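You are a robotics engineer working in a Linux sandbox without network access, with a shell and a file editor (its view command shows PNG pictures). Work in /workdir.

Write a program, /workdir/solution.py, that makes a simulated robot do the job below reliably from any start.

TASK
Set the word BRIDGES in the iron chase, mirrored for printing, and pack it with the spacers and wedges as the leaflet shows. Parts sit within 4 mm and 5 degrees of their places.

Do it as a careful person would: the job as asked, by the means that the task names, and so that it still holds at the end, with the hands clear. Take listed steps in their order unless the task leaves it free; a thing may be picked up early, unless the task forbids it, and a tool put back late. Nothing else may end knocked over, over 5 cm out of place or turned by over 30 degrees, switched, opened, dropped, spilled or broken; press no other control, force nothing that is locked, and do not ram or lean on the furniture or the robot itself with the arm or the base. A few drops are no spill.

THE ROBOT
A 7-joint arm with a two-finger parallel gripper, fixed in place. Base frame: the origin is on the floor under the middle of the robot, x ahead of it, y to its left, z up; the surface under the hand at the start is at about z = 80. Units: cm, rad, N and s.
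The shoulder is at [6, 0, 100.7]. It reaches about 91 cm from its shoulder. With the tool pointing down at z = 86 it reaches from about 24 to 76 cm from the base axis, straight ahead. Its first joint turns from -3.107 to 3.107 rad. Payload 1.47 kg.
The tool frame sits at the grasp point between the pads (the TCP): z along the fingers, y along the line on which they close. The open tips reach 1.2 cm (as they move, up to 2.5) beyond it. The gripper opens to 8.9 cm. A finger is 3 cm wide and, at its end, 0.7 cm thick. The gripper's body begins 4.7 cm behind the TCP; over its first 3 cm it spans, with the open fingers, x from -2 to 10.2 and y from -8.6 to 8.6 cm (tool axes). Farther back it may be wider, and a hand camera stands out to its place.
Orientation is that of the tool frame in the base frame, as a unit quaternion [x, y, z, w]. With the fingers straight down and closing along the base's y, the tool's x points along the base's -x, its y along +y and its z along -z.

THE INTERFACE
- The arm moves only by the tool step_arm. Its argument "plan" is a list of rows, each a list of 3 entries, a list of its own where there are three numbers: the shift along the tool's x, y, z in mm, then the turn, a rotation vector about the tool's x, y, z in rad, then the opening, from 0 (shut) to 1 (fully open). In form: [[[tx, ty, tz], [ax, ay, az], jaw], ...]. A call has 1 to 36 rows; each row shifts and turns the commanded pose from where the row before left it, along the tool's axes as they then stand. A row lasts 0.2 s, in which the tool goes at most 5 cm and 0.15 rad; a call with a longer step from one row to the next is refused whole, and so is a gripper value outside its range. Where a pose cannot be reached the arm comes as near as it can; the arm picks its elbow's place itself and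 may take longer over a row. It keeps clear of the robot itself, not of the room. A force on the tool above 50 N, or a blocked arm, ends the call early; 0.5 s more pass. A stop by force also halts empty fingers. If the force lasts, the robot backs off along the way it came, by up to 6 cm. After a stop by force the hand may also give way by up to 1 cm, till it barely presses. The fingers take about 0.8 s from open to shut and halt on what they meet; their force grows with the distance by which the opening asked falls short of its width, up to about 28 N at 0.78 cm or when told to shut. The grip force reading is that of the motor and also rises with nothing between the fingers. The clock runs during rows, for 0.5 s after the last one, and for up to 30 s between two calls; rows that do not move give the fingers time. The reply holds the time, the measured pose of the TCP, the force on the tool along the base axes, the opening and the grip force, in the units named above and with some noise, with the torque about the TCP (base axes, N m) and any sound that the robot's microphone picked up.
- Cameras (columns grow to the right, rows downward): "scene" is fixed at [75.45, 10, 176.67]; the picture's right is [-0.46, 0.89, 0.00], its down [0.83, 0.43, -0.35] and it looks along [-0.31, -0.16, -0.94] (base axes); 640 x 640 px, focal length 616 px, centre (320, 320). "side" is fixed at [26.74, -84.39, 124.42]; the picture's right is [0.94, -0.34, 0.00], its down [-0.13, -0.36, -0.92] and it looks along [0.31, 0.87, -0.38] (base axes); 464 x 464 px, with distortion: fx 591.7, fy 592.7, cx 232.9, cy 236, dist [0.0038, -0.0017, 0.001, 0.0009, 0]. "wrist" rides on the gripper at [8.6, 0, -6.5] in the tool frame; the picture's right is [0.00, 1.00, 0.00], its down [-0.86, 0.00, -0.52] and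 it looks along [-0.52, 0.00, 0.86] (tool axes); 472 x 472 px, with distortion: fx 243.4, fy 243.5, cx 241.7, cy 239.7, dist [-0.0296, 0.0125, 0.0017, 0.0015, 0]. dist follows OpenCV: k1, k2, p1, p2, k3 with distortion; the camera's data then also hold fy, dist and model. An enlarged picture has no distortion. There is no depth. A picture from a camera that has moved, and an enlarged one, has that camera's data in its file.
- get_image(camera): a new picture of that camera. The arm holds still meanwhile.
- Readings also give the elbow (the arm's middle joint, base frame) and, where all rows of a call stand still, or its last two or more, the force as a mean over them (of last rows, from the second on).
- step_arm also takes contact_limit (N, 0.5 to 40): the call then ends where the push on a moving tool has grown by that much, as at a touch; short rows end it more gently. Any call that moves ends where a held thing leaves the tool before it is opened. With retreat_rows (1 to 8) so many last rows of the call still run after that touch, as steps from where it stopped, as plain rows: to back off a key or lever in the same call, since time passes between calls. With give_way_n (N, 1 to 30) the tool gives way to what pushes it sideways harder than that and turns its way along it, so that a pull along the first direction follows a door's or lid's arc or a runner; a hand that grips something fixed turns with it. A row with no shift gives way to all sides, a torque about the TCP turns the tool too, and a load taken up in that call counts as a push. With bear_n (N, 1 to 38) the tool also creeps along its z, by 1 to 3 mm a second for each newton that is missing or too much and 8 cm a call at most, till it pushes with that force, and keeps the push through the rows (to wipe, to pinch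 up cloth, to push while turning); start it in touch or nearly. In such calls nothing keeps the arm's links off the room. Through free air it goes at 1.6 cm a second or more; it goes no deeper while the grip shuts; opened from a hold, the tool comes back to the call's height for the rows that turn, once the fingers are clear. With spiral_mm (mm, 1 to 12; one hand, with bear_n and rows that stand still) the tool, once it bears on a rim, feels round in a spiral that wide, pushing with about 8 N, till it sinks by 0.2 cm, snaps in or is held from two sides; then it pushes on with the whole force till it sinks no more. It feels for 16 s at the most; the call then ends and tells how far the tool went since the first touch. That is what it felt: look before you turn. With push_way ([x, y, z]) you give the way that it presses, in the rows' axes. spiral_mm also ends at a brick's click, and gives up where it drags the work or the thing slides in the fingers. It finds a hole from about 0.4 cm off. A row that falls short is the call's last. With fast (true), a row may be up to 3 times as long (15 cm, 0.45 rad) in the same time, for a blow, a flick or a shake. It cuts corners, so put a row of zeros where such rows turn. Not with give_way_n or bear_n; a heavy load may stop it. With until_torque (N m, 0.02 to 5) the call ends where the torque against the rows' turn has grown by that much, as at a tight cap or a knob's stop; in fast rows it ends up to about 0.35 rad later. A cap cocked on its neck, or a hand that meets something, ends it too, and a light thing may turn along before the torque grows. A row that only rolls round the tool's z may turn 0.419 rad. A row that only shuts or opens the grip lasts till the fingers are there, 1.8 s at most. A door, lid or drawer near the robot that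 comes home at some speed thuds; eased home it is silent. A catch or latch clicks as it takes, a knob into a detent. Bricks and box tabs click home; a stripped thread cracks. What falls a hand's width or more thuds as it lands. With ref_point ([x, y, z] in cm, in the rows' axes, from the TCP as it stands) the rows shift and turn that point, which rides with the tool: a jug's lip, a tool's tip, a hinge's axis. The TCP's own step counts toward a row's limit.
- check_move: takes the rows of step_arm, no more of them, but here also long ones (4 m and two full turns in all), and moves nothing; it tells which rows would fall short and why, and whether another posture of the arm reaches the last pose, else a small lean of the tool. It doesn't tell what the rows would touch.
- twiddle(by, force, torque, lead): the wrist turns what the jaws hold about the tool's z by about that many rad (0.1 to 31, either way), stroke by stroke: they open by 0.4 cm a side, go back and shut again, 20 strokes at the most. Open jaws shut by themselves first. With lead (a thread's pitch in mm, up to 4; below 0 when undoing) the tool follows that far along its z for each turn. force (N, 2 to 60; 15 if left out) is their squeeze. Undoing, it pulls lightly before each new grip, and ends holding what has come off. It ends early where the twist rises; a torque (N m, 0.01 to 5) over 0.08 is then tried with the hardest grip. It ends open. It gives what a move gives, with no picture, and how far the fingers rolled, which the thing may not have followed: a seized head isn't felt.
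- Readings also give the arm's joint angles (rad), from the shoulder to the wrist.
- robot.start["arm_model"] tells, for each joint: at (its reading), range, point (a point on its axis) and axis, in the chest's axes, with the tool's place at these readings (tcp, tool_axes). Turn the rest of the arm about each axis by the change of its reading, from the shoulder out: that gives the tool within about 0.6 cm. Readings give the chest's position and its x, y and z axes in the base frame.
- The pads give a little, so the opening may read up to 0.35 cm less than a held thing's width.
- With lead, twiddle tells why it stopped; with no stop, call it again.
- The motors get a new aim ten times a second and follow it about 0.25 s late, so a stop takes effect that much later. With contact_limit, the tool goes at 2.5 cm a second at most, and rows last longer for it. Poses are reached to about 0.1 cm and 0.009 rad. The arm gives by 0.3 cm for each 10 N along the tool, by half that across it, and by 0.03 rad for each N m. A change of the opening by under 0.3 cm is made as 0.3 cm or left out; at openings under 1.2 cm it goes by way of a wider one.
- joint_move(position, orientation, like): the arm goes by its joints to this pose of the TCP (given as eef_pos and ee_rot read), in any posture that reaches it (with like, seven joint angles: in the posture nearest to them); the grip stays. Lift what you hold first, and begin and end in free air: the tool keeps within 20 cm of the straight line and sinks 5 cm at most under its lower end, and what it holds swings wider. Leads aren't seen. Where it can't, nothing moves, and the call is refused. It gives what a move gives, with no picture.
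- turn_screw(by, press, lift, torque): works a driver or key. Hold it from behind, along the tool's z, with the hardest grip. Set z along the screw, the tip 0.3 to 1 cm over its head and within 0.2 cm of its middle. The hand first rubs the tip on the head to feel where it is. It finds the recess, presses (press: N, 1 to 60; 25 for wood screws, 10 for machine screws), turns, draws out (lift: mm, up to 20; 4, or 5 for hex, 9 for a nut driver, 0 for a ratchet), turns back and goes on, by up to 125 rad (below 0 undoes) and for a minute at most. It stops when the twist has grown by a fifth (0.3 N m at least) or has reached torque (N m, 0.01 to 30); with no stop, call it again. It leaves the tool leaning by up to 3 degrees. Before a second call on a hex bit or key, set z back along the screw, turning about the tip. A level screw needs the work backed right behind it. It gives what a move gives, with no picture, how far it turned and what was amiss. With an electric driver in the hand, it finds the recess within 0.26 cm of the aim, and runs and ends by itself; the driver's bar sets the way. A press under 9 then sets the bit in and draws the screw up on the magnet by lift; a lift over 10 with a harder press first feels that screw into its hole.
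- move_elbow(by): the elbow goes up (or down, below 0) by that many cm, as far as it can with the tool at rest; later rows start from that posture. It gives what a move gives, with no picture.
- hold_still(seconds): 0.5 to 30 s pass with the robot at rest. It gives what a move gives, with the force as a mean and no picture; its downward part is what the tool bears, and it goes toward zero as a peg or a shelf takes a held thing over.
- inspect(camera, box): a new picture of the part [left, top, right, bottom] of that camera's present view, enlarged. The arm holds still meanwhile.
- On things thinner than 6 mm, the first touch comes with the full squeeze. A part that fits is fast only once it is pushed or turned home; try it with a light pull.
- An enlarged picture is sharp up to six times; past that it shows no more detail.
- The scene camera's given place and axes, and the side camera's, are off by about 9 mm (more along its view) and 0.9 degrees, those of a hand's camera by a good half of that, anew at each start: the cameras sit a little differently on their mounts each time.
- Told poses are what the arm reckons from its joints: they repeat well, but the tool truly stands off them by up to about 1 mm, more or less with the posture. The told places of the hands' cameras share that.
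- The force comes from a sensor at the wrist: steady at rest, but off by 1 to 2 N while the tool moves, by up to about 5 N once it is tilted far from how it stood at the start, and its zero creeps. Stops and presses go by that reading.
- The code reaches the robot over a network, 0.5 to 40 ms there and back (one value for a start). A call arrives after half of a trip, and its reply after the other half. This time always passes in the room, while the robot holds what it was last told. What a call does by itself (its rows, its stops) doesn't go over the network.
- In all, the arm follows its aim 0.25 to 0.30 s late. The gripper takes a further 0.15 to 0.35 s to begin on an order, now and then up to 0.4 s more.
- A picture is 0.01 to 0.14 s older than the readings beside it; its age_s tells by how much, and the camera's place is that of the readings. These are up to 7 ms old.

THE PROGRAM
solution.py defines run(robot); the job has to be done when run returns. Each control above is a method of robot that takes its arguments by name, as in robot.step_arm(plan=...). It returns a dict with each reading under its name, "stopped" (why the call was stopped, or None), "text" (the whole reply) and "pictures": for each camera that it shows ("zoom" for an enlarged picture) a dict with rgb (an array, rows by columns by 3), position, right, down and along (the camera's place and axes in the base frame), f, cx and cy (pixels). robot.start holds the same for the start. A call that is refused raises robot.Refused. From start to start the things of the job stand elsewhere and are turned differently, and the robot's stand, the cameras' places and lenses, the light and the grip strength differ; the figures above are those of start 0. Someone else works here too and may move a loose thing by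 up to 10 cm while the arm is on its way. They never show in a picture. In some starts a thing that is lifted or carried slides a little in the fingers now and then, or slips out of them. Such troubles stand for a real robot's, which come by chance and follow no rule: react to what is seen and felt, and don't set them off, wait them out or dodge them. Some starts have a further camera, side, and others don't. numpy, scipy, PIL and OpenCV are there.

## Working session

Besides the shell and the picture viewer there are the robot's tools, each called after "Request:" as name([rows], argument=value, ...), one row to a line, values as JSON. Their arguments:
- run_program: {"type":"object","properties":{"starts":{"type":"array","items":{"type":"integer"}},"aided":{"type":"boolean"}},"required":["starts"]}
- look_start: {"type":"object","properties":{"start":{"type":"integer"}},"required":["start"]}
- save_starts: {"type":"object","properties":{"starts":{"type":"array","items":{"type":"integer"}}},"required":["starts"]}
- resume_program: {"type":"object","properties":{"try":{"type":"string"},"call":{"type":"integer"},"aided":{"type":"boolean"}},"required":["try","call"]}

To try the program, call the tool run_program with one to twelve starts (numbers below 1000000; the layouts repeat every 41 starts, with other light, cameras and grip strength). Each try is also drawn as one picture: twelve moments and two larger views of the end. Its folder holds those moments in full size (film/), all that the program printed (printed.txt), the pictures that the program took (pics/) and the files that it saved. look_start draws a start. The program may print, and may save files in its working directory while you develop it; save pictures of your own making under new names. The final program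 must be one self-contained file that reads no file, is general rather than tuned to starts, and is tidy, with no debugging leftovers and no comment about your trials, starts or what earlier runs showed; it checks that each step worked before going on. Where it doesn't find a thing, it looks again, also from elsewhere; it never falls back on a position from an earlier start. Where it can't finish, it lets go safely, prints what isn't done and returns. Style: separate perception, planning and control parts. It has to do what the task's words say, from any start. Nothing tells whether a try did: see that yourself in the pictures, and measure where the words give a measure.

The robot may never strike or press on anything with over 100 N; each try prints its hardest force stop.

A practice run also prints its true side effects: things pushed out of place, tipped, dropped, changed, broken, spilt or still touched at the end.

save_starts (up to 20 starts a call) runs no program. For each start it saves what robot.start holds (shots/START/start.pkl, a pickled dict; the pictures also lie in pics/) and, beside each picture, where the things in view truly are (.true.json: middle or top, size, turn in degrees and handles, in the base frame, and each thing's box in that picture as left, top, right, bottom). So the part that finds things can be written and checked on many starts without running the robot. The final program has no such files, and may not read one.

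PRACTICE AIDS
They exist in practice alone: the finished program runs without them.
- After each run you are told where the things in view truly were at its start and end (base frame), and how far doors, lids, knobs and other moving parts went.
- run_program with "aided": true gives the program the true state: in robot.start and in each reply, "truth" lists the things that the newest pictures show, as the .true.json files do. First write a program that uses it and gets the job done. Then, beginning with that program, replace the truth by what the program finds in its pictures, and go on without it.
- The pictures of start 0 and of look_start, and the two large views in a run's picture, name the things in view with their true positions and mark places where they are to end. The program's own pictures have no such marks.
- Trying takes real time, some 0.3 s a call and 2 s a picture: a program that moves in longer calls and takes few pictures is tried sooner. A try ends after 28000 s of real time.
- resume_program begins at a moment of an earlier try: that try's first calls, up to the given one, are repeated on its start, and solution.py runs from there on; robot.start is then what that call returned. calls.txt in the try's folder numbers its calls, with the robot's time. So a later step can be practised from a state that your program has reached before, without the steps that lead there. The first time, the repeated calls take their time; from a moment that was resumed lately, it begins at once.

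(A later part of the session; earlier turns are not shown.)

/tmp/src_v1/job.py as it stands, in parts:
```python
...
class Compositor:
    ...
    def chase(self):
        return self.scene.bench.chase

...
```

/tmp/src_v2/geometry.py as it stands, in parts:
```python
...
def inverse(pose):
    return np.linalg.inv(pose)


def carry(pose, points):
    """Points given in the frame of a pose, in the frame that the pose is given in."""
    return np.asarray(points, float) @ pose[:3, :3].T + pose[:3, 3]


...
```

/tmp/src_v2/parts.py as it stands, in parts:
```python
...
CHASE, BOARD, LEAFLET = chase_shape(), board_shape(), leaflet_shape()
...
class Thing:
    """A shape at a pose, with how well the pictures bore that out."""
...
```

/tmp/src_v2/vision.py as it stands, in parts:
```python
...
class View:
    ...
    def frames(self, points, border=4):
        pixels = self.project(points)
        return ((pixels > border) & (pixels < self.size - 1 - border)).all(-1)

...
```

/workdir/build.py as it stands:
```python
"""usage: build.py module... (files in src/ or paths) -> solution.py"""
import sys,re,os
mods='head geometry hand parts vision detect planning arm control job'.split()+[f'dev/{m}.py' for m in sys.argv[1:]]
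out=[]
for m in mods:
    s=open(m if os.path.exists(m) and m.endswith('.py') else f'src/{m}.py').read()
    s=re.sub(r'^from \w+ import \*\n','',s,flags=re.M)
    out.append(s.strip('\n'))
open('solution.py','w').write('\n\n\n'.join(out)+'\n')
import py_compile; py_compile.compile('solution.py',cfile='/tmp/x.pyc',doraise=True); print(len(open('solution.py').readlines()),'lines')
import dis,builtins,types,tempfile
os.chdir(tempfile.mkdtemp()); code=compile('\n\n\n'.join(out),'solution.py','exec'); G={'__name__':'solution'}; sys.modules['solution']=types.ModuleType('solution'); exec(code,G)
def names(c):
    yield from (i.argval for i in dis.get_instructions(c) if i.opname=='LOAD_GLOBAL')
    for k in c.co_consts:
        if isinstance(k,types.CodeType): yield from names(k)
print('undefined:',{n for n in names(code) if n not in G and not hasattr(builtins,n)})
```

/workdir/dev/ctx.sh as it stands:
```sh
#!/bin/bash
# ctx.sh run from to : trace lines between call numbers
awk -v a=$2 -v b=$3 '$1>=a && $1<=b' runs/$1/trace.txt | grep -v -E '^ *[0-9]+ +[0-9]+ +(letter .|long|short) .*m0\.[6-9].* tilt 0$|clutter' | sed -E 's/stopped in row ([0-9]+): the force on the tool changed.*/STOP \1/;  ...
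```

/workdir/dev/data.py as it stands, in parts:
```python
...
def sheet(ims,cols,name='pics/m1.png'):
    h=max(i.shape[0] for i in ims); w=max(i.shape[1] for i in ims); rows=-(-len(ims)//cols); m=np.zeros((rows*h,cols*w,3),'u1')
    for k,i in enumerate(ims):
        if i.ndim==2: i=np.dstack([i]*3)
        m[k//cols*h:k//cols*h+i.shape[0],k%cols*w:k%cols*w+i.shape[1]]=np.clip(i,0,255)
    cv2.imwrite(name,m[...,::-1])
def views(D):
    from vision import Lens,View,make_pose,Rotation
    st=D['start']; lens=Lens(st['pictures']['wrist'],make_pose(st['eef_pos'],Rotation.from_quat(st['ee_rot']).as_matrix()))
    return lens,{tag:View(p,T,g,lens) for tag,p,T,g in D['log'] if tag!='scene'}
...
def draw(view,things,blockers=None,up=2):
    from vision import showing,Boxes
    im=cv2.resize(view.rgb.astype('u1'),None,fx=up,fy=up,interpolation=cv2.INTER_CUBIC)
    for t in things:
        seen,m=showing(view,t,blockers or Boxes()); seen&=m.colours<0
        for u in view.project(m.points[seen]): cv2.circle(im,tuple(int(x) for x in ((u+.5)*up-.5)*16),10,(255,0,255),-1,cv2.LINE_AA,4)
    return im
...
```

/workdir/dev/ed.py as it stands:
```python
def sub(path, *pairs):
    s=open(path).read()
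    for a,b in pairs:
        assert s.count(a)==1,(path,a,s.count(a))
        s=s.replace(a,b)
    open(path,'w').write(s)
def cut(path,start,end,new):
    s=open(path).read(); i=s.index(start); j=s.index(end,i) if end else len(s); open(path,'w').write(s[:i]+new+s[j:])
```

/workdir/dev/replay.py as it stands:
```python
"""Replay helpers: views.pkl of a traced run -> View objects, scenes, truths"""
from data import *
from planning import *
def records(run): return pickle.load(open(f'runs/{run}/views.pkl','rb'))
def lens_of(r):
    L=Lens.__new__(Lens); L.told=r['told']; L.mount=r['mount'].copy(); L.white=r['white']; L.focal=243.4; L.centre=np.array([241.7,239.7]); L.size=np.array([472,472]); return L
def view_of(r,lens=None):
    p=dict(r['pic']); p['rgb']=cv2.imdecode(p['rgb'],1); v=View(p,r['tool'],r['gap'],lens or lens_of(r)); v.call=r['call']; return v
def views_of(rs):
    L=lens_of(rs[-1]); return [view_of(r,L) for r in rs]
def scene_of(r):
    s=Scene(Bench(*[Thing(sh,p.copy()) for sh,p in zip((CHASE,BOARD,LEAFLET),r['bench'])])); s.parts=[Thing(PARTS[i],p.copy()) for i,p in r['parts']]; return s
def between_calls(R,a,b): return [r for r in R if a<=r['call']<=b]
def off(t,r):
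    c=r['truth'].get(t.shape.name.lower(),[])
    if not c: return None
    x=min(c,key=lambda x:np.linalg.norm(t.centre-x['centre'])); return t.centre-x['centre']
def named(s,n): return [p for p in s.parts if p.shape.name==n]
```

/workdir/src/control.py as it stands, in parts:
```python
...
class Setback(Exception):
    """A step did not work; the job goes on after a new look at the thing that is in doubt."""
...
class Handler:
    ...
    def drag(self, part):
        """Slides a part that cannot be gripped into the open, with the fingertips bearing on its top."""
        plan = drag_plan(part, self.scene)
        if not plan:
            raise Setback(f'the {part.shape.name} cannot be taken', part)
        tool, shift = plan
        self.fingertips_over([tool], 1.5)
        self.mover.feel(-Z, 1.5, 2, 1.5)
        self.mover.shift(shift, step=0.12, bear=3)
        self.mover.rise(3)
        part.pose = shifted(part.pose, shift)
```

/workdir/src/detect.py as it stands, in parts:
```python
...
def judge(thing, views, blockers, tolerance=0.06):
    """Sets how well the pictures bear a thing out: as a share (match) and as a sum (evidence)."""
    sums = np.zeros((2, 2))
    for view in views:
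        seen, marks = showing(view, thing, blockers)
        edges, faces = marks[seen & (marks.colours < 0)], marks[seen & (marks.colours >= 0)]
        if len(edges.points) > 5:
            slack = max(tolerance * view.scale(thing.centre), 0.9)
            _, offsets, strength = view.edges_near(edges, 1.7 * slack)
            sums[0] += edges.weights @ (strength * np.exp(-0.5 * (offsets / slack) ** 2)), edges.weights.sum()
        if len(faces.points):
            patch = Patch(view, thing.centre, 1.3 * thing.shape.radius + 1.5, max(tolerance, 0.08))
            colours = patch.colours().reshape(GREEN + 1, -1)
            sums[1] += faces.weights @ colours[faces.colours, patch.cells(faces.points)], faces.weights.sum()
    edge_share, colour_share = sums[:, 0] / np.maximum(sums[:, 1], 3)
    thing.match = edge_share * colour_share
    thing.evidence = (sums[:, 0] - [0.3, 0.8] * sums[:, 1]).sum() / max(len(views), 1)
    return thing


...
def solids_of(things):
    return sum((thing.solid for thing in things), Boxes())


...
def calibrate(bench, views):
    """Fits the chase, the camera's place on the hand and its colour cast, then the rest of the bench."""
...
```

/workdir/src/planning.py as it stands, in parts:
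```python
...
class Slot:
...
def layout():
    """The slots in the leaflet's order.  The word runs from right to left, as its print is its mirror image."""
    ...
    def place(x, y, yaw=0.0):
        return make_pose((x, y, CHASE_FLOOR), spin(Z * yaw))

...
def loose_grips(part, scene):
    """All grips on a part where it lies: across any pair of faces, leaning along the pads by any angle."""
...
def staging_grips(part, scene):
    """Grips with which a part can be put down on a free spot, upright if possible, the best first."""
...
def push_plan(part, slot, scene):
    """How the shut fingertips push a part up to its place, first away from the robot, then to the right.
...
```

Request:
resume_program(try="015_start5", call=837)

```text
start 5: the program ran to its end; ended at 1110 s after 9 calls; force stops 0; side effects: none; picture: runs/016_start5/film.png
truly, at the start (base frame, cm): long spacer middle [60.6, -32.8, 82.3], turned -90.0 degrees; letter b block middle [45.1, 16.3, 82.7], turned 175.0 degrees; letter r block middle [62.2, 23.7, 82.7], turned 57.0 degrees; letter i block middle [56.6, 11.2, 82.7], turned 8.0 degrees; letter d block middle [49.7, 24.0, 82.7], turned 146.0 degrees; letter g block middle [46.9, 10.6, 82.7], turned -134.0 degrees; letter e block middle [58.6, 14.4, 82.7], turned -90.0 degrees; letter s block middle [48.7, -41.5, 82.7], turned -46.0 degrees; short spacer middle [45.8, -31.3, 82.3], turned -166.0 degrees; long spacer middle [55.9, -32.8, 82.3], turned -90.0 degrees; short wedge middle [47.5, -1.6, 83.4], turned -90.0 degrees; long wedge middle [47.5, -14.1, 83.4], turned -90.0 degrees; typesetting board middle [54.1, -9.1, 80.7], turned -90.0 degrees; iron chase middle [57.3, -9.1, 82.1], turned -90.0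 degrees; printing forme leaflet middle [74.4, -10.5, 93.3], turned -90.0 degrees
truly, at the end (base frame, cm): long spacer middle [60.8, -9.1, 82.7], turned -90.0 degrees; letter b block middle [58.1, -17.8, 83.1], turned -90.0 degrees; letter r block middle [58.1, -15.1, 83.1], turned -90.0 degrees; letter i block middle [58.0, -13.1, 83.1], turned -90.0 degrees; letter d block middle [58.1, -11.1, 83.1], turned -90.0 degrees; letter g block middle [58.1, -8.2, 83.1], turned -90.0 degrees; letter e block middle [58.1, -5.7, 83.1], turned -90.0 degrees; letter s block middle [58.1, -3.4, 83.1], turned -90.0 degrees; short spacer middle [47.1, 0.9, 82.3], turned 90.0 degrees; long spacer middle [55.9, -32.8, 82.3], turned -90.0 degrees; short wedge middle [51.2, 8.7, 82.2], turned -24.0 degrees; long wedge middle [47.5, -14.1, 83.4], turned -90.0 degrees; typesetting board middle [54.1, -9.1, 80.7], turned -90.0 degrees; iron chase middle [57.3, -9.1, 82.1], turned -90.0 degrees; printing forme leaflet middle [74.4, -10.5, 93.3], turned -90.0 degrees
truly, parts that move: label printer print key slides from 0 (shut) to 3 (open) mm: -0 at the start, -0 to -0 on the way, -0 at the end
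[ 4.808e+01  8.700e-01  8.824e+01 -0.000e+00 -0.000e+00 -1.000e-02] [2.265, -1.044, -1.614, 1.852, 2.065, -1.395, -2.22]
travel [ 40.   0. 116.   0.   0.   0.] False [2.265, -1.044, -1.614, 1.852, 2.065, -1.395, -2.22]
travel [ 40.   0. 116.  -0.   0.   0.] False [2.265, -1.044, -1.614, 1.852, 2.065, -1.395, -2.22]
travel [ 40.    0.  116.    0.    0.   -0.5] True [1.58, -0.714, -0.735, 1.876, 2.306, -1.477, -2.306]
unwind True [-0.002, -0.414, -0.002, 1.888, 0.003, 1.667, -0.003] 1109.6
```

```bash
cd /workdir && for s in 8 1 4; do echo == $s; grep -E 'CHAOS|SETBACK|roll_over|drag' runs/015_start$s/trace.txt | cut -c1-130 | head -24; done; tail -3 runs/015_start4/trace.txt | cut -c1-400
```

```text
== 8
 118   139    CHAOS drop long spacer [ 49.61 -27.7   88.12  -1.57  -0.53  -0.  ]
 121   142    SETBACK the long spacer slipped out
 205   252   CHAOS drop letter B [ 66.89 -16.72  90.79   1.57  -0.    -0.  ]
 208   256   SETBACK the letter B slipped out
 648   870    CHAOS drop short spacer [63.81 -1.45 88.34 -0.01 -0.01 -1.05]
 651   873    SETBACK the short spacer slipped out
 753  1000   CHAOS drop short spacer [66.87  0.32 88.33  1.57 -0.   -0.  ]
 756  1003   SETBACK the short spacer slipped out
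1004  1333   drag short spacer
1004  1333    SETBACK the short spacer cannot be taken
1044  1369   drag short spacer
1044  1369    SETBACK the short spacer cannot be taken
== 1
 118   129   SETBACK the long spacer slipped out
 165   184   CHAOS drop long spacer [53.9   6.25 88.88  1.57  0.05  0.  ]
 168   187   SETBACK the long spacer slipped out
 258   284   CHAOS drop letter B [43.16 36.28 88.46  1.28 -0.    0.  ]
 261   287   SETBACK the letter B slipped out
 701   915    CHAOS drop short wedge [43.08 15.1  90.27 -1.3  -0.    0.  ]
 704   918    SETBACK the short wedge slipped out
 753   966    SETBACK the short wedge slipped out
 908  1164    CHAOS drop short spacer [43.09 35.16 88.98 -0.52 -0.52 -0.91]
 911  1167    SETBACK the short spacer slipped out
== 4
 117   140   CHAOS drop long spacer [58.95 -8.68 88.79  1.57  0.05  0.  ]
 120   143   SETBACK the long spacer slipped out
 159   185   roll_over
 358   459   CHAOS drop letter D [54.95 -1.94 88.34 -0.89 -0.    0.  ]
 361   463   SETBACK the letter D slipped out
 691   897   CHAOS drop short spacer [56.86  0.37 88.36  1.57  0.    0.  ]
 694   900   SETBACK the short spacer slipped out
 782   991   CHAOS drop long spacer [44.87  1.07 90.9   1.57  0.02  0.  ]
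 785   994   SETBACK the long spacer slipped out
 819  1029   drag long spacer
 840  1067   roll_over
 957  1232  check_forme
 963  1237   chase True [-0.03 -0.01] 0.1 m0.83
 963  1237   FORME far spacer -0.02,0.00 | B -0.02,0.02 | R -0.01,0.02 | I 0.01,0.03 | D 0.06,0.03 | G 0.05,0.04 | E 0.06,0.03 | S 0.09,0.03 | short spacer 0.16,0.07 | near spacer -0.03,-0.04 | long wedge -0.05,-0.01 | short wedge -0.07,-0.04 m0.58
```

```bash
cd /workdir && dev/ctx.sh 015_start8 756 1006 150 | grep -v -E ' > |chase True|held|joint_move' | cut -c1-150 | tail -90; echo; dev/ctx.sh 015_start1 704 760 150
```

```text
 796 1039 pick short spacer
 804 1052 gap 1.27 open 1.9 stance [63.83 -1.04 88.32 0.04 0.04 -1.05] q [-1.5 1.2 1.4 2.3 -2.6 0.7 1.5]
 804 1052 put_down
 812 1065 advance short spacer short spacer
 812 1065 examine short spacer
 818 1071 short spacer [64.98 13.47 82.27] yaw -31 tilt 0 m0.88/12 true-off [-0.02 0.07 -0.03] yaw -30.0 tilt 0 2 views
 818 1071 pick short spacer
 826 1085 gap 4.0 open 5.2 stance [65.55 14.42 87.95 1.04 -0. -0. ] q [-0.6 1.4 1.7 1.4 -1.4 1.7 -0.2]
 826 1085 set_in short spacer
 836 1100 snug short spacer short spacer
 836 1100 check_forme
 842 1107 FORME far spacer -0.03,0.04 | B 0.00,0.02 m0.63 | R 0.01,0.03 | I 0.04,0.04 m0.61 | D 0.06,0.02 | G 0.08,0.02 m0.65 | E 0.09,0.01 | S 0.12,-
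 842 1107 advance short spacer short spacer
 842 1107 examine short spacer
 848 1113 short spacer [66.96 -1.48 82.61] yaw -1 tilt 0 m0.81/9 true-off [-0.04 0.02 -0.09] yaw 0.0 tilt 0 2 views
 848 1113 snug short spacer short spacer
 848 1113 pick short spacer
 848 1113 False
 848 1113 set_aside short spacer short spacer
 848 1113 pick short spacer
 848 1113 False
 848 1113 pick short spacer
 856 1127 gap 1.32 open 2.5 stance [63.87 -1.46 88.35 -0.01 -0.01 -1.05] q [-1.5 1.6 1.5 2.4 -2.6 0.9 1.2]
 856 1127 put_down
 864 1138 advance short spacer short spacer
 864 1138 examine short spacer
 870 1144 short spacer [65.12 15.95 82.25] yaw -30 tilt 0 m0.89/12 true-off [ 0.02 0.05 -0.05] yaw -29.0 tilt 0 2 views
 870 1144 pick short spacer
 878 1158 gap 4.0 open 5.2 stance [65.65 16.89 87.94 1.06 -0. 0. ] q [-0.5 1.5 1.8 1.4 -1.5 1.8 -0.2]
 878 1158 set_in short spacer
 888 1173 snug short spacer short spacer
 888 1173 check_forme
 894 1179 FORME far spacer -0.03,0.03 | B 0.00,0.02 m0.59 | R 0.00,0.03 m0.65 | I 0.04,0.04 m0.63 | D 0.06,0.02 | G 0.08,0.01 | E 0.09,0.01 | S 0.12,-
 894 1179 advance short spacer short spacer
 894 1179 examine short spacer
 900 1186 short spacer [66.98 -1.47 82.6 ] yaw -1 tilt 0 m0.77/8 true-off [-0.02 0.03 -0.1 ] yaw 0.0 tilt 0 2 views
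 900 1186 snug short spacer short spacer
 900 1186 pick short spacer
 900 1186 False
 900 1186 set_aside short spacer short spacer
 900 1186 pick short spacer
 900 1186 False
 900 1186 pick short spacer
 908 1199 gap 1.27 open 2.5 stance [63.85 -1.49 88.31 -0.01 -0.01 -1.04] q [-1.5 1.5 1.5 2.4 -2.6 0.9 1.2]
 908 1199 put_down
 916 1211 advance short spacer short spacer
 916 1211 examine short spacer
 922 1217 short spacer [64.98 15.96 82.25] yaw -29 tilt 0 m0.87/12 true-off [-0.02 0.06 -0.05] yaw -29.0 tilt 0 2 views
 922 1217 pick short spacer
 930 1231 gap 4.0 open 5.2 stance [65.53 16.93 87.94 1.06 -0. -0. ] q [-0.5 1.5 1.8 1.4 -1.5 1.8 -0.2]
 930 1231 set_in short spacer
 940 1246 snug short spacer short spacer
 940 1246 check_forme
 946 1252 FORME far spacer -0.05,0.03 | B 0.01,0.02 m0.61 | R 0.02,0.03 m0.64 | I 0.05,0.04 m0.64 | D 0.07,0.03 | G 0.07,0.02 m0.65 | E 0.08,0.01 | S 
 946 1252 advance short spacer short spacer
 946 1252 examine short spacer
 952 1258 short spacer [66.99 -1.44 82.64] yaw -0 tilt 0 m0.81/9 true-off [-0.01 0.06 -0.06] yaw 0.0 tilt 0 2 views
 952 1258 snug short spacer short spacer
 952 1258 pick short spacer
 952 1258 False
 952 1258 set_aside short spacer short spacer
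 952 1258 pick short spacer
 952 1258 False
 952 1258 pick short spacer
 960 1272 gap 1.27 open 2.5 stance [63.86 -1.44 88.37 -0. -0. -1.05] q [-1.5 1.5 1.5 2.4 -2.6 0.9 1.2]
 960 1272 put_down
 968 1284 advance short spacer short spacer
 968 1284 examine short spacer
 974 1290 short spacer [65.02 15.92 82.25] yaw -30 tilt 0 m0.88/12 true-off [ 0.02 0.02 -0.05] yaw -30.0 tilt 0 2 views
 974 1290 pick short spacer
 982 1304 gap 4.0 open 5.2 stance [65.61 16.9 87.91 1.04 -0. -0. ] q [-0.5 1.5 1.8 1.4 -1.5 1.8 -0.2]
 982 1304 set_in short spacer
 992 1320 snug short spacer short spacer
 992 1320 check_forme
 998 1326 FORME far spacer -0.03,0.01 | B -0.01,0.03 m0.60 | R 0.00,0.04 m0.62 | I 0.04,0.05 m0.62 | D 0.06,0.01 | G 0.08,0.01 m0.63 | E 0.09,-0.01 | 
 998 1326 advance short spacer short spacer
 998 1326 examine short spacer
1004 1333 short spacer [66.97 -1.51 82.64] yaw -0 tilt 0 m0.78/8 true-off [-0.03 -0.01 -0.06] yaw 0.0 tilt 0 2 views
1004 1333 snug short spacer short spacer
1004 1333 pick short spacer
1004 1333 False
1004 1333 set_aside short spacer short spacer
1004 1333 pick short spacer
1004 1333 False
1004 1333 pick short spacer
1004 1333 False
1004 1333 drag short spacer
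1004 1333 SETBACK the short spacer cannot be taken
1004 1333 recover
1005 1337 survey

 704 918 SETBACK the short wedge slipped out
 704 918 recover
 705 919 survey
 732 938 check_forme
 738 944 chase True [0.01 0.01] 0.0 m0.81
 738 944 FORME far spacer 0.04,0.02 | B 0.05,0.03 | R 0.06,0.01 | I 0.06,-0.06 | D 0.10,0.04 | G 0.11,0.03 | E 0.13,0.04 | S 0.12,0.04 | short spacer 
 738 944 advance short spacer short spacer
 738 944 examine short spacer
 744 951 short spacer [51.92 13.56 82.73] yaw -0 tilt 0 m0.86/10 true-off [ 0.02 -0.04 0.03] yaw 0.0 tilt 0 2 views
 744 951 snug short spacer short spacer
 744 951 pick short spacer
 744 951 False
 744 951 set_aside short spacer short spacer
 744 951 pick short spacer
 744 951 False
 744 951 pick short spacer
 744 951 False
 744 951 pick short wedge
 750 962 > 15r lim 4 at [42.58, 16.25, 86.95] F [-0.4, -0.8, -0.2] gap 2.4 
 752 965 > 4r lim None at [42.57, 16.29, 89.93] F [-0.6, -1.1, -0.3] gap 0.0 stopped in row 4: the held thing left the tool; the commanded pose is now
 753 966 SETBACK the short wedge slipped out
 753 966 recover
 754 967 survey
```

```bash
cd /workdir && python3 - <<'E'
import sys; sys.path.insert(0,'dev')
from ed import *
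sub('src/control.py',('''        if not plan:
            raise Setback(f'the {part.shape.name} cannot be taken', part)
''','''        if not plan:
            self.scene.parts.remove(part)
            raise Setback(f'the {part.shape.name} cannot be taken', part)
'''))
E
cat > dev/u5.py <<'E'
from replay import *
import glob
for f in sorted(glob.glob('runs/01[35]*/views.pkl')):
    run=f.split('/')[1]; R=records(run); n=max(i for i,r in enumerate(R[:20]) if r['radius']==13.5)+1
    rs=R[:n]; V=views_of(rs); L=V[0].lens; b=scene_of(rs[-1]).bench
    t=time.time(); calibrate(b,V); t=time.time()-t
    print(run,n,f'{t:.0f}s',round(b.chase.match,2),(inverse(L.told)@L.mount)[:3,3],(inverse(L.told)@R[n+3]['mount'])[:3,3],off(b.chase,R[n+3]))
R=records('015_start8'); r=between_calls(R,843,848)[-1]; s=scene_of(r); sl=layout()
p=named(s,'short spacer')[0]; pp=push_plan(p,sl[8],s); print(carry(inverse(s.bench.chase.pose),pp[0]),pp[1:],sl[8].place[:3,3])
E
python3 dev/u5.py; python3 build.py chaos trace; cp -r src /tmp/src_v3
```

```text
013_start0 11 1s 0.88 [ 0.38 -0.14 -0.41] [ 0.38 -0.14 -0.41] [-0.07 -0.01  0.15]
013_start13 11 1s 0.91 [-0.29  0.29 -0.24] [-0.29  0.28 -0.25] [0.04 0.01 0.03]
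013_start17 11 1s 0.9 [0.48 0.21 0.06] [0.48 0.21 0.07] [0.01 0.02 0.05]
013_start2 11 2s 0.88 [ 0.08 -0.93 -0.09] [ 0.09 -0.93 -0.09] [0.01 0.08 0.04]
015_start1 11 1s 0.91 [-0.46 -0.15 -0.96] [-0.46 -0.15 -0.96] [-0.04  0.06  0.16]
015_start3 11 1s 0.91 [ 0.73 -0.17  1.02] [ 0.04 -0.68  0.68] [-0.    0.05  0.07]
015_start4 11 1s 0.9 [-0.23 -0.25  0.32] [-0.23 -0.25  0.32] [-0.02  0.06  0.03]
015_start5 11 1s 0.89 [-0.17  0.2  -0.66] [-0.17  0.2  -0.66] [-0.06  0.01  0.04]
015_start8 11 1s 0.88 [ 0.05 -0.44  0.03] [ 0.05 -0.44  0.03] [-0.02  0.05  0.01]
015_start9 11 1s 0.87 [ 0.07 -0.29 -0.65] [ 0.07 -0.29 -0.65] [-0.03  0.05  0.07]
[-8.61 -3.6   1.57] (array([1., 0., 0.]), 0.5, np.float64(1.0968008206826463)) [-7.68  0.8   0.37]
2229 lines
undefined: set()
```

Request:
run_program(starts=[1,3,5,6,8,9], aided=true)

```text
start 1: the program ran to its end; ended at 1025 s after 795 calls; force stops 0; side effects: none; picture: runs/017_start1/film.png
truly, at the start (base frame, cm): long spacer middle [55.6, -17.8, 82.3], turned -90.0 degrees; letter b block middle [43.1, 35.8, 82.7], turned -107.0 degrees; letter r block middle [55.8, 36.3, 82.7], turned -126.0 degrees; letter i block middle [50.3, 23.1, 82.7], turned 47.0 degrees; letter d block middle [38.1, 43.1, 81.2], turned 3.0 degrees; letter g block middle [40.3, 24.5, 82.7], turned 86.0 degrees; letter e block middle [63.8, 31.1, 81.2], turned 3.0 degrees; letter s block middle [60.4, -22.4, 81.2], turned -164.0 degrees; short spacer middle [40.2, -22.7, 82.3], turned -14.0 degrees; long spacer middle [50.9, -17.8, 82.3], turned -90.0 degrees; short wedge middle [42.5, 13.4, 83.4], turned -90.0 degrees; long wedge middle [42.5, 0.9, 83.4], turned -90.0 degrees; booklet middle [55.0, -41.0, 80.3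], turned -97.0 degrees; booklet middle [55.0, -41.0, 80.1], turned -86.0 degrees; staple strip middle [71.0, -29.0, 80.3], turned 90.0 degrees; staple strip middle [74.0, -29.0, 80.3], turned 90.0 degrees
truly, at the end (base frame, cm): long spacer middle [55.8, 5.9, 82.7], turned -90.0 degrees; letter b block middle [53.1, -2.8, 83.1], turned -90.0 degrees; letter r block middle [53.1, -0.1, 83.1], turned -90.0 degrees; letter i block middle [53.1, 1.9, 83.1], turned 90.0 degrees; letter d block middle [53.1, 3.9, 83.1], turned -90.0 degrees; letter g block middle [53.1, 6.8, 83.1], turned -90.0 degrees; letter e block middle [53.1, 9.3, 83.1], turned -90.0 degrees; letter s block middle [53.1, 11.7, 83.1], turned -90.0 degrees; short spacer middle [53.1, 13.6, 82.7], turned 0.0 degrees; long spacer middle [50.4, 6.0, 82.7], turned -89.0 degrees; short wedge middle [53.0, 15.1, 83.8], turned -180.0 degrees; long wedge middle [48.9, 5.9, 83.8], turned -90.0 degrees; iron chase middle [52.3, 5.9, 82.1], turned -90.0 degrees; typesetting board middle [49.1, 5.9, 80.7], turned -90.0 degrees; printing forme leaflet middle [69.4, 4.5, 93.3], turned -90.0 degrees
truly, parts that move: label printer print key slides from 0 (shut) to 3 (open) mm: -0 at the start, -0 to -0 on the way, -0 at the end; eyelet press lever turns from 0 (shut) to 48 (open) degrees: -0 at the start, -0 to -0 on the way, -0 at the end; label printer delete key slides from 0 (shut) to 3 (open) mm: -0 at the start, -0 to -0 on the way, -0 at the end; hole punch lever turns from 0 (shut) to 48 (open) degrees: -0 at the start, -0 to -0 on the way, -0 at the end
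chaos letter B
Looking again: the letter B slipped out.
Looking again: the letter I is no longer there.
chaos letter E
Looking again: the letter E slipped out.
chaos short wedge
Looking again: the short wedge slipped out.
BRIDGES is set and packed.
calls 795 t 1025.1 cpu 70

start 3: the program ran to its end; ended at 1428 s after 1076 calls; force stops 0; side effects: none; picture: runs/017_start3/film.png
truly, at the start (base frame, cm): long spacer middle [70.6, -37.8, 82.3], turned -90.0 degrees; letter b block middle [57.1, 14.0, 82.7], turned -115.0 degrees; letter r block middle [77.9, 10.6, 81.2], turned -10.0 degrees; letter i block middle [67.1, 5.9, 82.7], turned -25.0 degrees; letter d block middle [62.3, 24.0, 81.3], turned -34.0 degrees; letter g block middle [59.6, 2.9, 82.7], turned -87.0 degrees; letter e block middle [63.0, 17.5, 82.7], turned -179.0 degrees; letter s block middle [62.2, -45.1, 82.7], turned -95.0 degrees; short spacer middle [54.8, -44.1, 82.3], turned 174.0 degrees; long spacer middle [56.4, -34.1, 82.3], turned -173.0 degrees; short wedge middle [57.5, -6.6, 83.4], turned -90.0 degrees; long wedge middle [57.5, -19.1, 83.4], turned -90.0 degrees; typesetting board middle [64.1, -14.1, 80.7], turned -90.0 degrees; iron chase middle [67.3, -14.1, 82.1], turned -90.0 degrees; printing forme leaflet middle [84.4, -15.5, 93.3], turned -90.0 degrees
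truly, at the end (base frame, cm): long spacer middle [70.8, -14.0, 82.7], turned -90.0 degrees; letter b block middle [68.1, -22.8, 83.1], turned -90.0 degrees; letter r block middle [68.1, -20.1, 83.1], turned -90.0 degrees; letter i block middle [68.1, -18.1, 83.1], turned -90.0 degrees; letter d block middle [67.9, -16.1, 83.1], turned -90.0 degrees; letter g block middle [68.1, -13.2, 83.1], turned -90.0 degrees; letter e block middle [68.1, -10.7, 83.1], turned -90.0 degrees; letter s block middle [68.1, -8.4, 83.1], turned -90.0 degrees; short spacer middle [68.1, -6.5, 82.7], turned -180.0 degrees; long spacer middle [61.1, 8.5, 82.3], turned -120.0 degrees; short wedge middle [57.5, -6.5, 83.4], turned -93.0 degrees; long wedge middle [57.5, -19.1, 83.4], turned -90.0 degrees; typesetting board middle [64.1, -14.1, 80.7], turned -90.0 degrees; iron chase middle [67.3, -14.1, 82.1], turned -90.0 degrees
truly, parts that move: label printer print key slides from 0 (shut) to 3 (open) mm: -0 at the start, -0 to -0 on the way, -0 at the end; blue mailer left side turns from 90 (shut) to 0 (open) degrees: 0 at the start, 0 to 0 on the way, 0 at the end; embossing press lever turns from 0 (shut) to 48 (open) degrees: -0 at the start, -0 to -0 on the way, -0 at the end
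chaos letter S
Looking again: the letter S slipped out.
Looking again: the chase is not where it was.
Looking again: the chase is not where it was.
Looking again: the chase is not where it was.
chaos long spacer
That failed too: the long spacer slipped out.
Looking again: the chase is not where it was.
chaos long spacer
That failed too: the long spacer slipped out.
Looking again: the chase is not where it was.
Looking again: the chase is not where it was.
Looking again: the chase is not where it was.
chaos long spacer
Looking again: the long spacer slipped out.
Looking again: the chase is not where it was.
Looking again: the chase is not where it was.
Looking again: the chase is not where it was.
Not in place: near spacer, long wedge, short wedge.
calls 1076 t 1427.5 cpu 99

start 5: the program ran to its end; ended at 1139 s after 890 calls; force stops 0; side effects: none; picture: runs/017_start5/film.png
truly, at the start (base frame, cm): long spacer middle [60.6, -32.8, 82.3], turned -90.0 degrees; letter b block middle [45.1, 16.3, 82.7], turned 175.0 degrees; letter r block middle [62.2, 23.7, 82.7], turned 57.0 degrees; letter i block middle [56.6, 11.2, 82.7], turned 8.0 degrees; letter d block middle [49.7, 24.0, 82.7], turned 146.0 degrees; letter g block middle [46.9, 10.6, 82.7], turned -134.0 degrees; letter e block middle [58.6, 14.4, 82.7], turned -90.0 degrees; letter s block middle [48.7, -41.5, 82.7], turned -46.0 degrees; short spacer middle [45.8, -31.3, 82.3], turned -166.0 degrees; long spacer middle [55.9, -32.8, 82.3], turned -90.0 degrees; short wedge middle [47.5, -1.6, 83.4], turned -90.0 degrees; long wedge middle [47.5, -14.1, 83.4], turned -90.0 degrees; typesetting board middle [54.1, -9.1, 80.7], turned -90.0 degrees; iron chase middle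 [57.3, -9.1, 82.1], turned -90.0 degrees; printing forme leaflet middle [74.4, -10.5, 93.3], turned -90.0 degrees
truly, at the end (base frame, cm): long spacer middle [60.8, -9.1, 82.7], turned -90.0 degrees; letter b block middle [58.1, -17.8, 83.1], turned -90.0 degrees; letter r block middle [58.1, -15.1, 83.1], turned -90.0 degrees; letter i block middle [58.1, -13.1, 83.1], turned -90.0 degrees; letter d block middle [58.1, -11.1, 83.1], turned -90.0 degrees; letter g block middle [58.1, -8.2, 83.1], turned -90.0 degrees; letter e block middle [58.1, -5.7, 83.1], turned -90.0 degrees; letter s block middle [58.1, -3.4, 83.1], turned -90.0 degrees; short spacer middle [58.1, -1.5, 82.7], turned -180.0 degrees; long spacer middle [55.4, -9.1, 82.7], turned -89.0 degrees; short wedge middle [58.0, 0.1, 83.8], turned 180.0 degrees; long wedge middle [53.9, -9.2, 83.8], turned -90.0 degrees; typesetting board middle [54.1, -9.1, 80.7], turned -90.0 degrees; iron chase middle [57.3, -9.1, 82.1], turned -90.0 degrees; printing forme leaflet middle [74.4, -10.5, 93.3], turned -90.0 degrees; loan card middle [58.0, 30.0, 80.1], turned -180.0 degrees
truly, parts that move: label printer print key slides from 0 (shut) to 3 (open) mm: -0 at the start, -0 to -0 on the way, -0 at the end; embossing press lever turns from 0 (shut) to 48 (open) degrees: -0 at the start, -0 to -0 on the way, -0 at the end
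chaos long spacer
Looking again: the long spacer slipped out.
Looking again: the letter R is no longer there.
chaos letter R
Looking again: the letter R slipped out.
chaos letter E
Looking again: the letter E slipped out.
chaos long spacer
Looking again: the long spacer slipped out.
BRIDGES is set and packed.
calls 890 t 1138.6 cpu 88

start 6: the program ran to its end; ended at 968 s after 735 calls; force stops 0; side effects: none; picture: runs/017_start6/film.png
truly, at the start (base frame, cm): long spacer middle [60.6, -37.8, 82.3], turned -90.0 degrees; letter b block middle [49.6, 9.7, 82.7], turned 120.0 degrees; letter r block middle [67.8, 9.5, 81.2], turned -82.0 degrees; letter i block middle [58.6, 2.9, 82.7], turned -88.0 degrees; letter d block middle [45.4, 15.0, 82.7], turned 41.0 degrees; letter g block middle [49.6, 2.9, 82.7], turned -87.0 degrees; letter e block middle [61.5, 19.0, 82.7], turned -115.0 degrees; letter s block middle [45.0, -39.3, 82.7], turned -141.0 degrees; short spacer middle [48.6, -32.6, 82.3], turned -90.0 degrees; long spacer middle [50.9, -44.4, 82.3], turned -92.0 degrees; short wedge middle [47.5, -2.1, 83.4], turned -122.0 degrees; long wedge middle [47.2, -17.3, 83.4], turned -94.0 degrees; typesetting board middle [54.1, -14.1, 80.7], turned -90.0 degrees; iron chase middle [57.3, -14.1, 82.1], turned -90.0 degrees
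truly, at the end (base frame, cm): long spacer middle [60.8, -14.1, 82.7], turned -90.0 degrees; letter b block middle [58.1, -22.8, 83.1], turned -90.0 degrees; letter r block middle [58.1, -20.1, 83.1], turned -90.0 degrees; letter i block middle [58.1, -18.1, 83.1], turned -90.0 degrees; letter d block middle [58.1, -16.1, 83.1], turned -90.0 degrees; letter g block middle [58.1, -13.2, 83.1], turned -90.0 degrees; letter e block middle [58.1, -10.7, 83.1], turned -90.0 degrees; letter s block middle [58.1, -8.4, 83.1], turned -90.0 degrees; short spacer middle [58.1, -6.5, 82.7], turned -180.0 degrees; long spacer middle [55.4, -14.1, 82.7], turned -89.0 degrees; short wedge middle [58.0, -4.9, 83.8], turned 180.0 degrees; long wedge middle [53.9, -14.1, 83.8], turned -90.0 degrees; typesetting board middle [54.1, -14.1, 80.7], turned -90.0 degrees; iron chase middle [57.3, -14.1, 82.1], turned -90.0 degrees; printing forme leaflet middle [74.4, -15.5, 93.3], turned -90.0 degrees; loan card middle [58.0, 25.0, 80.1], turned -180.0 degrees
truly, parts that move: label printer print key slides from 0 (shut) to 3 (open) mm: -0 at the start, -0 to -0 on the way, -0 at the end; embossing press lever turns from 0 (shut) to 48 (open) degrees: -0 at the start, -0 to -0 on the way, -0 at the end; hole punch lever turns from 0 (shut) to 48 (open) degrees: -0 at the start, -0 to -0 on the way, -0 at the end
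Looking again: the long spacer slipped out.
chaos letter R
Looking again: the letter R slipped out.
chaos letter D
Looking again: the letter D slipped out.
chaos long wedge
Looking again: the long wedge slipped out.
BRIDGES is set and packed.
calls 735 t 968.3 cpu 105

start 8: the program ran to its end; ended at 1225 s after 909 calls; force stops 0; side effects: none; picture: runs/017_start8/film.png
truly, at the start (base frame, cm): long spacer middle [70.6, -32.8, 82.3], turned -90.0 degrees; letter b block middle [55.8, 13.1, 82.7], turned -27.0 degrees; letter r block middle [78.4, 18.0, 81.2], turned -91.0 degrees; letter i block middle [62.9, 8.8, 82.7], turned -112.0 degrees; letter d block middle [59.6, 28.1, 81.2], turned 90.0 degrees; letter g block middle [60.9, 20.9, 82.7], turned 63.0 degrees; letter e block middle [69.5, 13.2, 82.7], turned -118.0 degrees; letter s block middle [58.3, -46.0, 81.2], turned -102.0 degrees; short spacer middle [57.6, -35.8, 82.3], turned -24.0 degrees; long spacer middle [65.9, -32.8, 82.3], turned -90.0 degrees; short wedge middle [57.5, -1.6, 83.4], turned -90.0 degrees; long wedge middle [57.5, -14.1, 83.4], turned -90.0 degrees; loan card middle [68.0, 30.0, 80.1], turned -180.0 degrees; ink pad middle [72.0, 43.0, 80.8], turned -90.0 degrees; lease middle [45.0, 63.0, 80.0], its own corners [[55.5, 77.9, 80.0], [34.5, 77.9, 80.0], [34.5, 48.2, 80.0], [55.5, 48.2, 80.0]], 100% lying open
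truly, at the end (base frame, cm): long spacer middle [65.4, -9.1, 82.7], turned -89.0 degrees; letter b block middle [68.1, -17.8, 83.1], turned -90.0 degrees; letter r block middle [68.1, -15.1, 83.1], turned -90.0 degrees; letter i block middle [68.1, -13.1, 83.1], turned -90.0 degrees; letter d block middle [68.1, -11.1, 83.1], turned -90.0 degrees; letter g block middle [68.1, -8.2, 83.1], turned -90.0 degrees; letter e block middle [68.1, -5.7, 83.1], turned -90.0 degrees; letter s block middle [68.1, -3.4, 83.1], turned 90.0 degrees; short spacer middle [68.1, -1.5, 82.7], turned 0.0 degrees; long spacer middle [70.8, -9.1, 82.7], turned -90.0 degrees; short wedge middle [68.1, 0.2, 83.8], turned 0.0 degrees; long wedge middle [63.9, -9.1, 83.8], turned -90.0 degrees; typesetting board middle [64.1, -9.1, 80.7], turned -90.0 degrees; iron chase middle [67.3, -9.1, 82.1], turned -90.0 degrees
truly, parts that move: label printer print key slides from 0 (shut) to 3 (open) mm: -0 at the start, -0 to -0 on the way, -0 at the end; embossing press lever turns from 0 (shut) to 48 (open) degrees: -0 at the start, -0 to -0 on the way, -0 at the end
chaos long spacer
Looking again: the long spacer slipped out.
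chaos short spacer
Looking again: the short spacer slipped out.
chaos long spacer
Looking again: the long spacer slipped out.
Looking again: the chase is not where it was.
BRIDGES is set and packed.
calls 909 t 1224.9 cpu 110

start 9: the program ran to its end; ended at 670 s after 635 calls; force stops 0; side effects: none; picture: runs/017_start9/film.png
truly, at the start (base frame, cm): long spacer middle [65.6, -22.8, 82.3], turned -90.0 degrees; letter b block middle [50.3, 25.9, 82.7], turned 93.0 degrees; letter r block middle [74.4, 26.2, 81.2], turned -67.0 degrees; letter i block middle [63.9, 17.0, 82.7], turned 81.0 degrees; letter d block middle [47.4, 32.4, 81.9], turned 50.0 degrees; letter g block middle [50.9, 21.8, 82.7], turned 106.0 degrees; letter e block middle [56.3, 27.3, 82.7], turned -68.0 degrees; letter s block middle [55.2, -25.6, 82.7], turned 82.0 degrees; short spacer middle [47.7, -33.4, 80.6], turned -95.0 degrees; long spacer middle [60.9, -22.8, 82.3], turned -90.0 degrees; short wedge middle [52.5, 8.4, 83.4], turned -90.0 degrees; long wedge middle [52.5, -4.1, 83.4], turned -90.0 degrees; typesetting board middle [59.1, 0.9, 80.7], turned -90.0 degrees; iron chase middle [62.3, 0.9, 82.1], turned -90.0 degrees
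truly, at the end (base frame, cm): long spacer middle [65.7, 1.0, 82.7], turned -90.0 degrees; letter b block middle [63.1, -7.8, 83.1], turned -90.0 degrees; letter r block middle [74.4, 26.2, 81.2], turned -67.0 degrees; letter i block middle [63.9, 17.0, 82.7], turned 81.0 degrees; letter d block middle [47.4, 32.4, 81.9], turned 49.0 degrees; letter g block middle [50.9, 21.8, 82.7], turned 106.0 degrees; letter e block middle [56.3, 27.3, 82.7], turned -68.0 degrees; letter s block middle [55.2, -25.6, 82.7], turned 82.0 degrees; short spacer middle [47.7, -33.4, 80.6], turned -95.0 degrees; long spacer middle [60.9, -22.8, 82.3], turned -90.0 degrees; short wedge middle [52.5, 8.4, 83.4], turned -90.0 degrees; long wedge middle [52.5, -4.1, 83.4], turned -90.0 degrees; typesetting board middle [59.1, 0.9, 80.7], turned -90.0 degrees; iron chase middle [62.3, 0.9, 82.1], turned -90.0 degrees; printing forme leaflet middle [79.4, -0.5, 93.3], turned -90.0 degrees
truly, parts that move: label printer print key slides from 0 (shut) to 3 (open) mm: -0 at the start, -0 to -0 on the way, -0 at the end; label printer delete key slides from 0 (shut) to 3 (open) mm: -0 at the start, -0 to -0 on the way, -0 at the end
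Looking again: the letter R cannot be taken.
Looking again: the letter R cannot be taken.
Looking again: the letter R cannot be taken.
Looking again: the letter R cannot be taken.
Looking again: the letter R cannot be taken.
Looking again: the letter R cannot be taken.
Looking again: the letter R cannot be taken.
Looking again: the letter R cannot be taken.
Looking again: the letter R cannot be taken.
Looking again: the letter R cannot be taken.
Looking again: the letter R cannot be taken.
Looking again: the letter R cannot be taken.
Looking again: the letter R cannot be taken.
Looking again: the letter R cannot be taken.
Looking again: the letter R cannot be taken.
Looking again: the letter R cannot be taken.
Not in place: letter R, letter I, letter D, letter G, letter E, letter S, short spacer, near spacer, long wedge, short wedge.
calls 635 t 669.8 cpu 120
```

```bash
cd /workdir && grep -n -E 'chase (True|False)' runs/017_start3/trace.txt | cut -c1-90 | awk '{printf "%s %s %s %s | ", $2,$5,$NF,$4} END {print ""}' | cut -c1-1500; grep -B2 -A3 'chase False' runs/017_start8/trace.txt | cut -c1-180; cat > dev/u6.py <<'E'
from replay import *
import re
ims=[]
for run in ('017_start3','017_start8'):
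    R=records(run)
    calls=[int(l.split()[0]) for l in open(f'runs/{run}/trace.txt') if 'chase False' in l][:2]
    for c in calls:
        r=[r for r in R if r['call']==c][-1]; v=view_of(r); s=scene_of(r)
        bl=solids_of(s.parts); ch=judge(Thing(CHASE,s.bench.chase.pose),[v],bl); print(c,ch.match,ch.evidence)
        ims.append(cv2.resize(draw(v,[s.bench.chase],bl),(560,560)))
sheet(ims,3)
E
python3 dev/u6.py
```

```text
143 True m0.82 chase | 166 True m0.90 chase | 183 True m0.89 chase | 205 True m0.89 chase | 247 True m0.83 chase | 268 True m0.88 chase | 285 True m0.82 chase | 306 True m0.87 chase | 323 True m0.81 chase | 344 True m0.85 chase | 361 True m0.86 chase | 381 True m0.88 chase | 401 True m0.78 chase | 421 True m0.89 chase | 475 True m0.86 chase | 492 True m0.90 chase | 512 True m0.87 chase | 529 True m0.79 chase | 549 True m0.88 chase | 566 False m0.88 chase | 581 True m0.89 chase | 598 False m0.89 chase | 613 True m0.90 chase | 633 False m0.90 chase | 702 False m0.90 chase | 796 False m0.90 chase | 811 True m0.88 chase | 831 False m0.88 chase | 846 True m0.85 chase | 863 False m0.85 chase | 878 True m0.88 chase | 931 True m0.87 chase | 995 False m0.87 chase | 1345 [-0. m0.88 True | 1365 [0. m0.88 False | 1384 [ m0.87 True | 1404 [0. m0.87 False | 1423 [0. m0.88 True | 
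 815  1099  set_in long wedge
 818  1101   held [-0.    0.   -0.02] [ 0.   0.2 -0. ] long wedge [63.98 -9.06 86.79] yaw -90 tilt 0 m0.67/8 true-off [-0.02  0.04 -0.01] yaw -90.0 tilt 0
 818  1101   chase False [0. 0.] 0.0 m0.88
 818  1101   SETBACK the chase is not where it was
 818  1101 recover
 819  1102  put_down
566 0.11189167835845196 10.788367174436758
598 0.0921497849878773 7.440947647216966
818 0.3206942181198502 11.878859971746177
```

View /workdir/pics/m1.png

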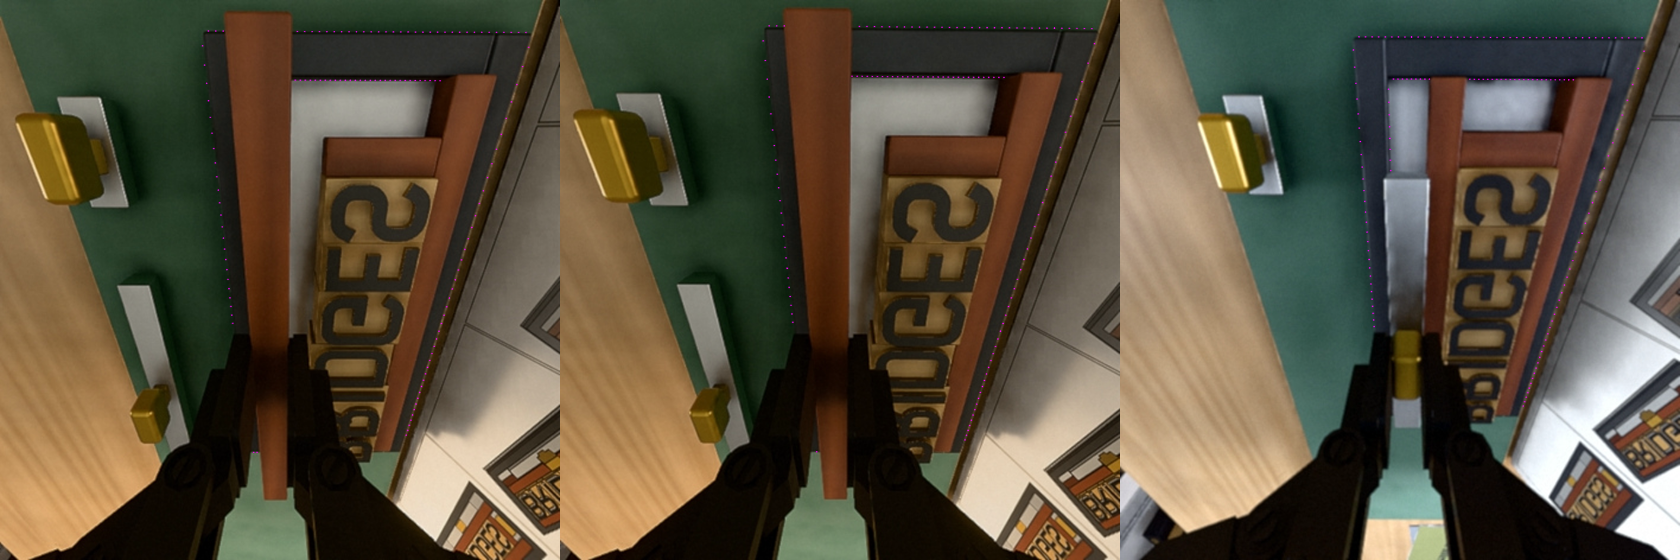

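```bash
cd /workdir && python3 - <<'E'
import sys; sys.path.insert(0,'dev')
from ed import *
sub('src/detect.py',('''    edge_share, colour_share = sums[:, 0] / np.maximum(sums[:, 1], 3)
''','''    unseen = np.maximum(3 - sums[:, 1], 0)
    edge_share, colour_share = (sums[:, 0] + [0, 0.8] * unseen) / (sums[:, 1] + unseen)
'''))
E
dev/ctx.sh 017_start9 178 235 | cut -c1-170; cat > dev/u7.py <<'E'
from replay import *
R=records('017_start9')
r=[r for r in R if r['call']<=190][-1]; s=scene_of(r); p=named(s,'letter R')[0]
print(p.centre, len(loose_grips(p,s)), len(list(itertools.islice(staging_grips(p,s),3))))
rs=[r for r in R if r['radius']==np.inf and 38<r['call']<102]
ims=[cv2.resize(view_of(r).rgb,(500,500)) for r in rs if view_of(r).frames(p.centre,100)][:3]
sheet(ims,3)
E
python3 dev/u7.py
```

```text
 179 231 chase True [ 0.03 -0. ] 0.1 m0.86
 179 231 FORME far spacer -0.03,0.03 | B 0.03,0.03
 182 239 joint_move [ 0. -0.4 -0. 1.9 0. 1.7 0. ]
 182 239 advance letter R letter R
 182 239 examine letter R
 188 245 letter R [74.39 26.21 81.2 ] yaw -67 tilt 0 m0.85/27 true-off [-0.01 0.01 0. ] yaw -67.0 tilt 0 2 views
 188 245 pick letter R
 188 245 False
 188 245 set_aside letter R letter R
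 188 245 pick letter R
 188 245 False
 188 245 pick letter R
 188 245 False
 188 245 drag letter R
 188 245 SETBACK the letter R cannot be taken
 188 245 recover
 189 248 survey
 210 265 short spacer [ 47.67 -33.35 80.71] yaw 85 tilt 92 m0.79/8 true-off [-0.03 0.05 0.11] yaw -95.0 tilt 90
 210 265 letter D [47.4 32.42 81.98] yaw 50 tilt 21 m0.69/22 true-off [0. 0.02 0.08] yaw 49.0 tilt 20
 210 265 advance letter R letter R
 210 265 examine letter R
 216 273 letter R [74.4 26.2 81.17] yaw -67 tilt 0 m0.85/27 true-off [ 0. -0. -0.03] yaw -67.0 tilt 0 2 views
 216 273 pick letter R
 216 273 False
 216 273 set_aside letter R letter R
 216 273 pick letter R
 216 273 False
 216 273 pick letter R
 216 273 False
 216 273 drag letter R
 216 273 SETBACK the letter R cannot be taken
 216 273 recover
 217 276 survey
[74.38 26.22 81.19] 0 0
```

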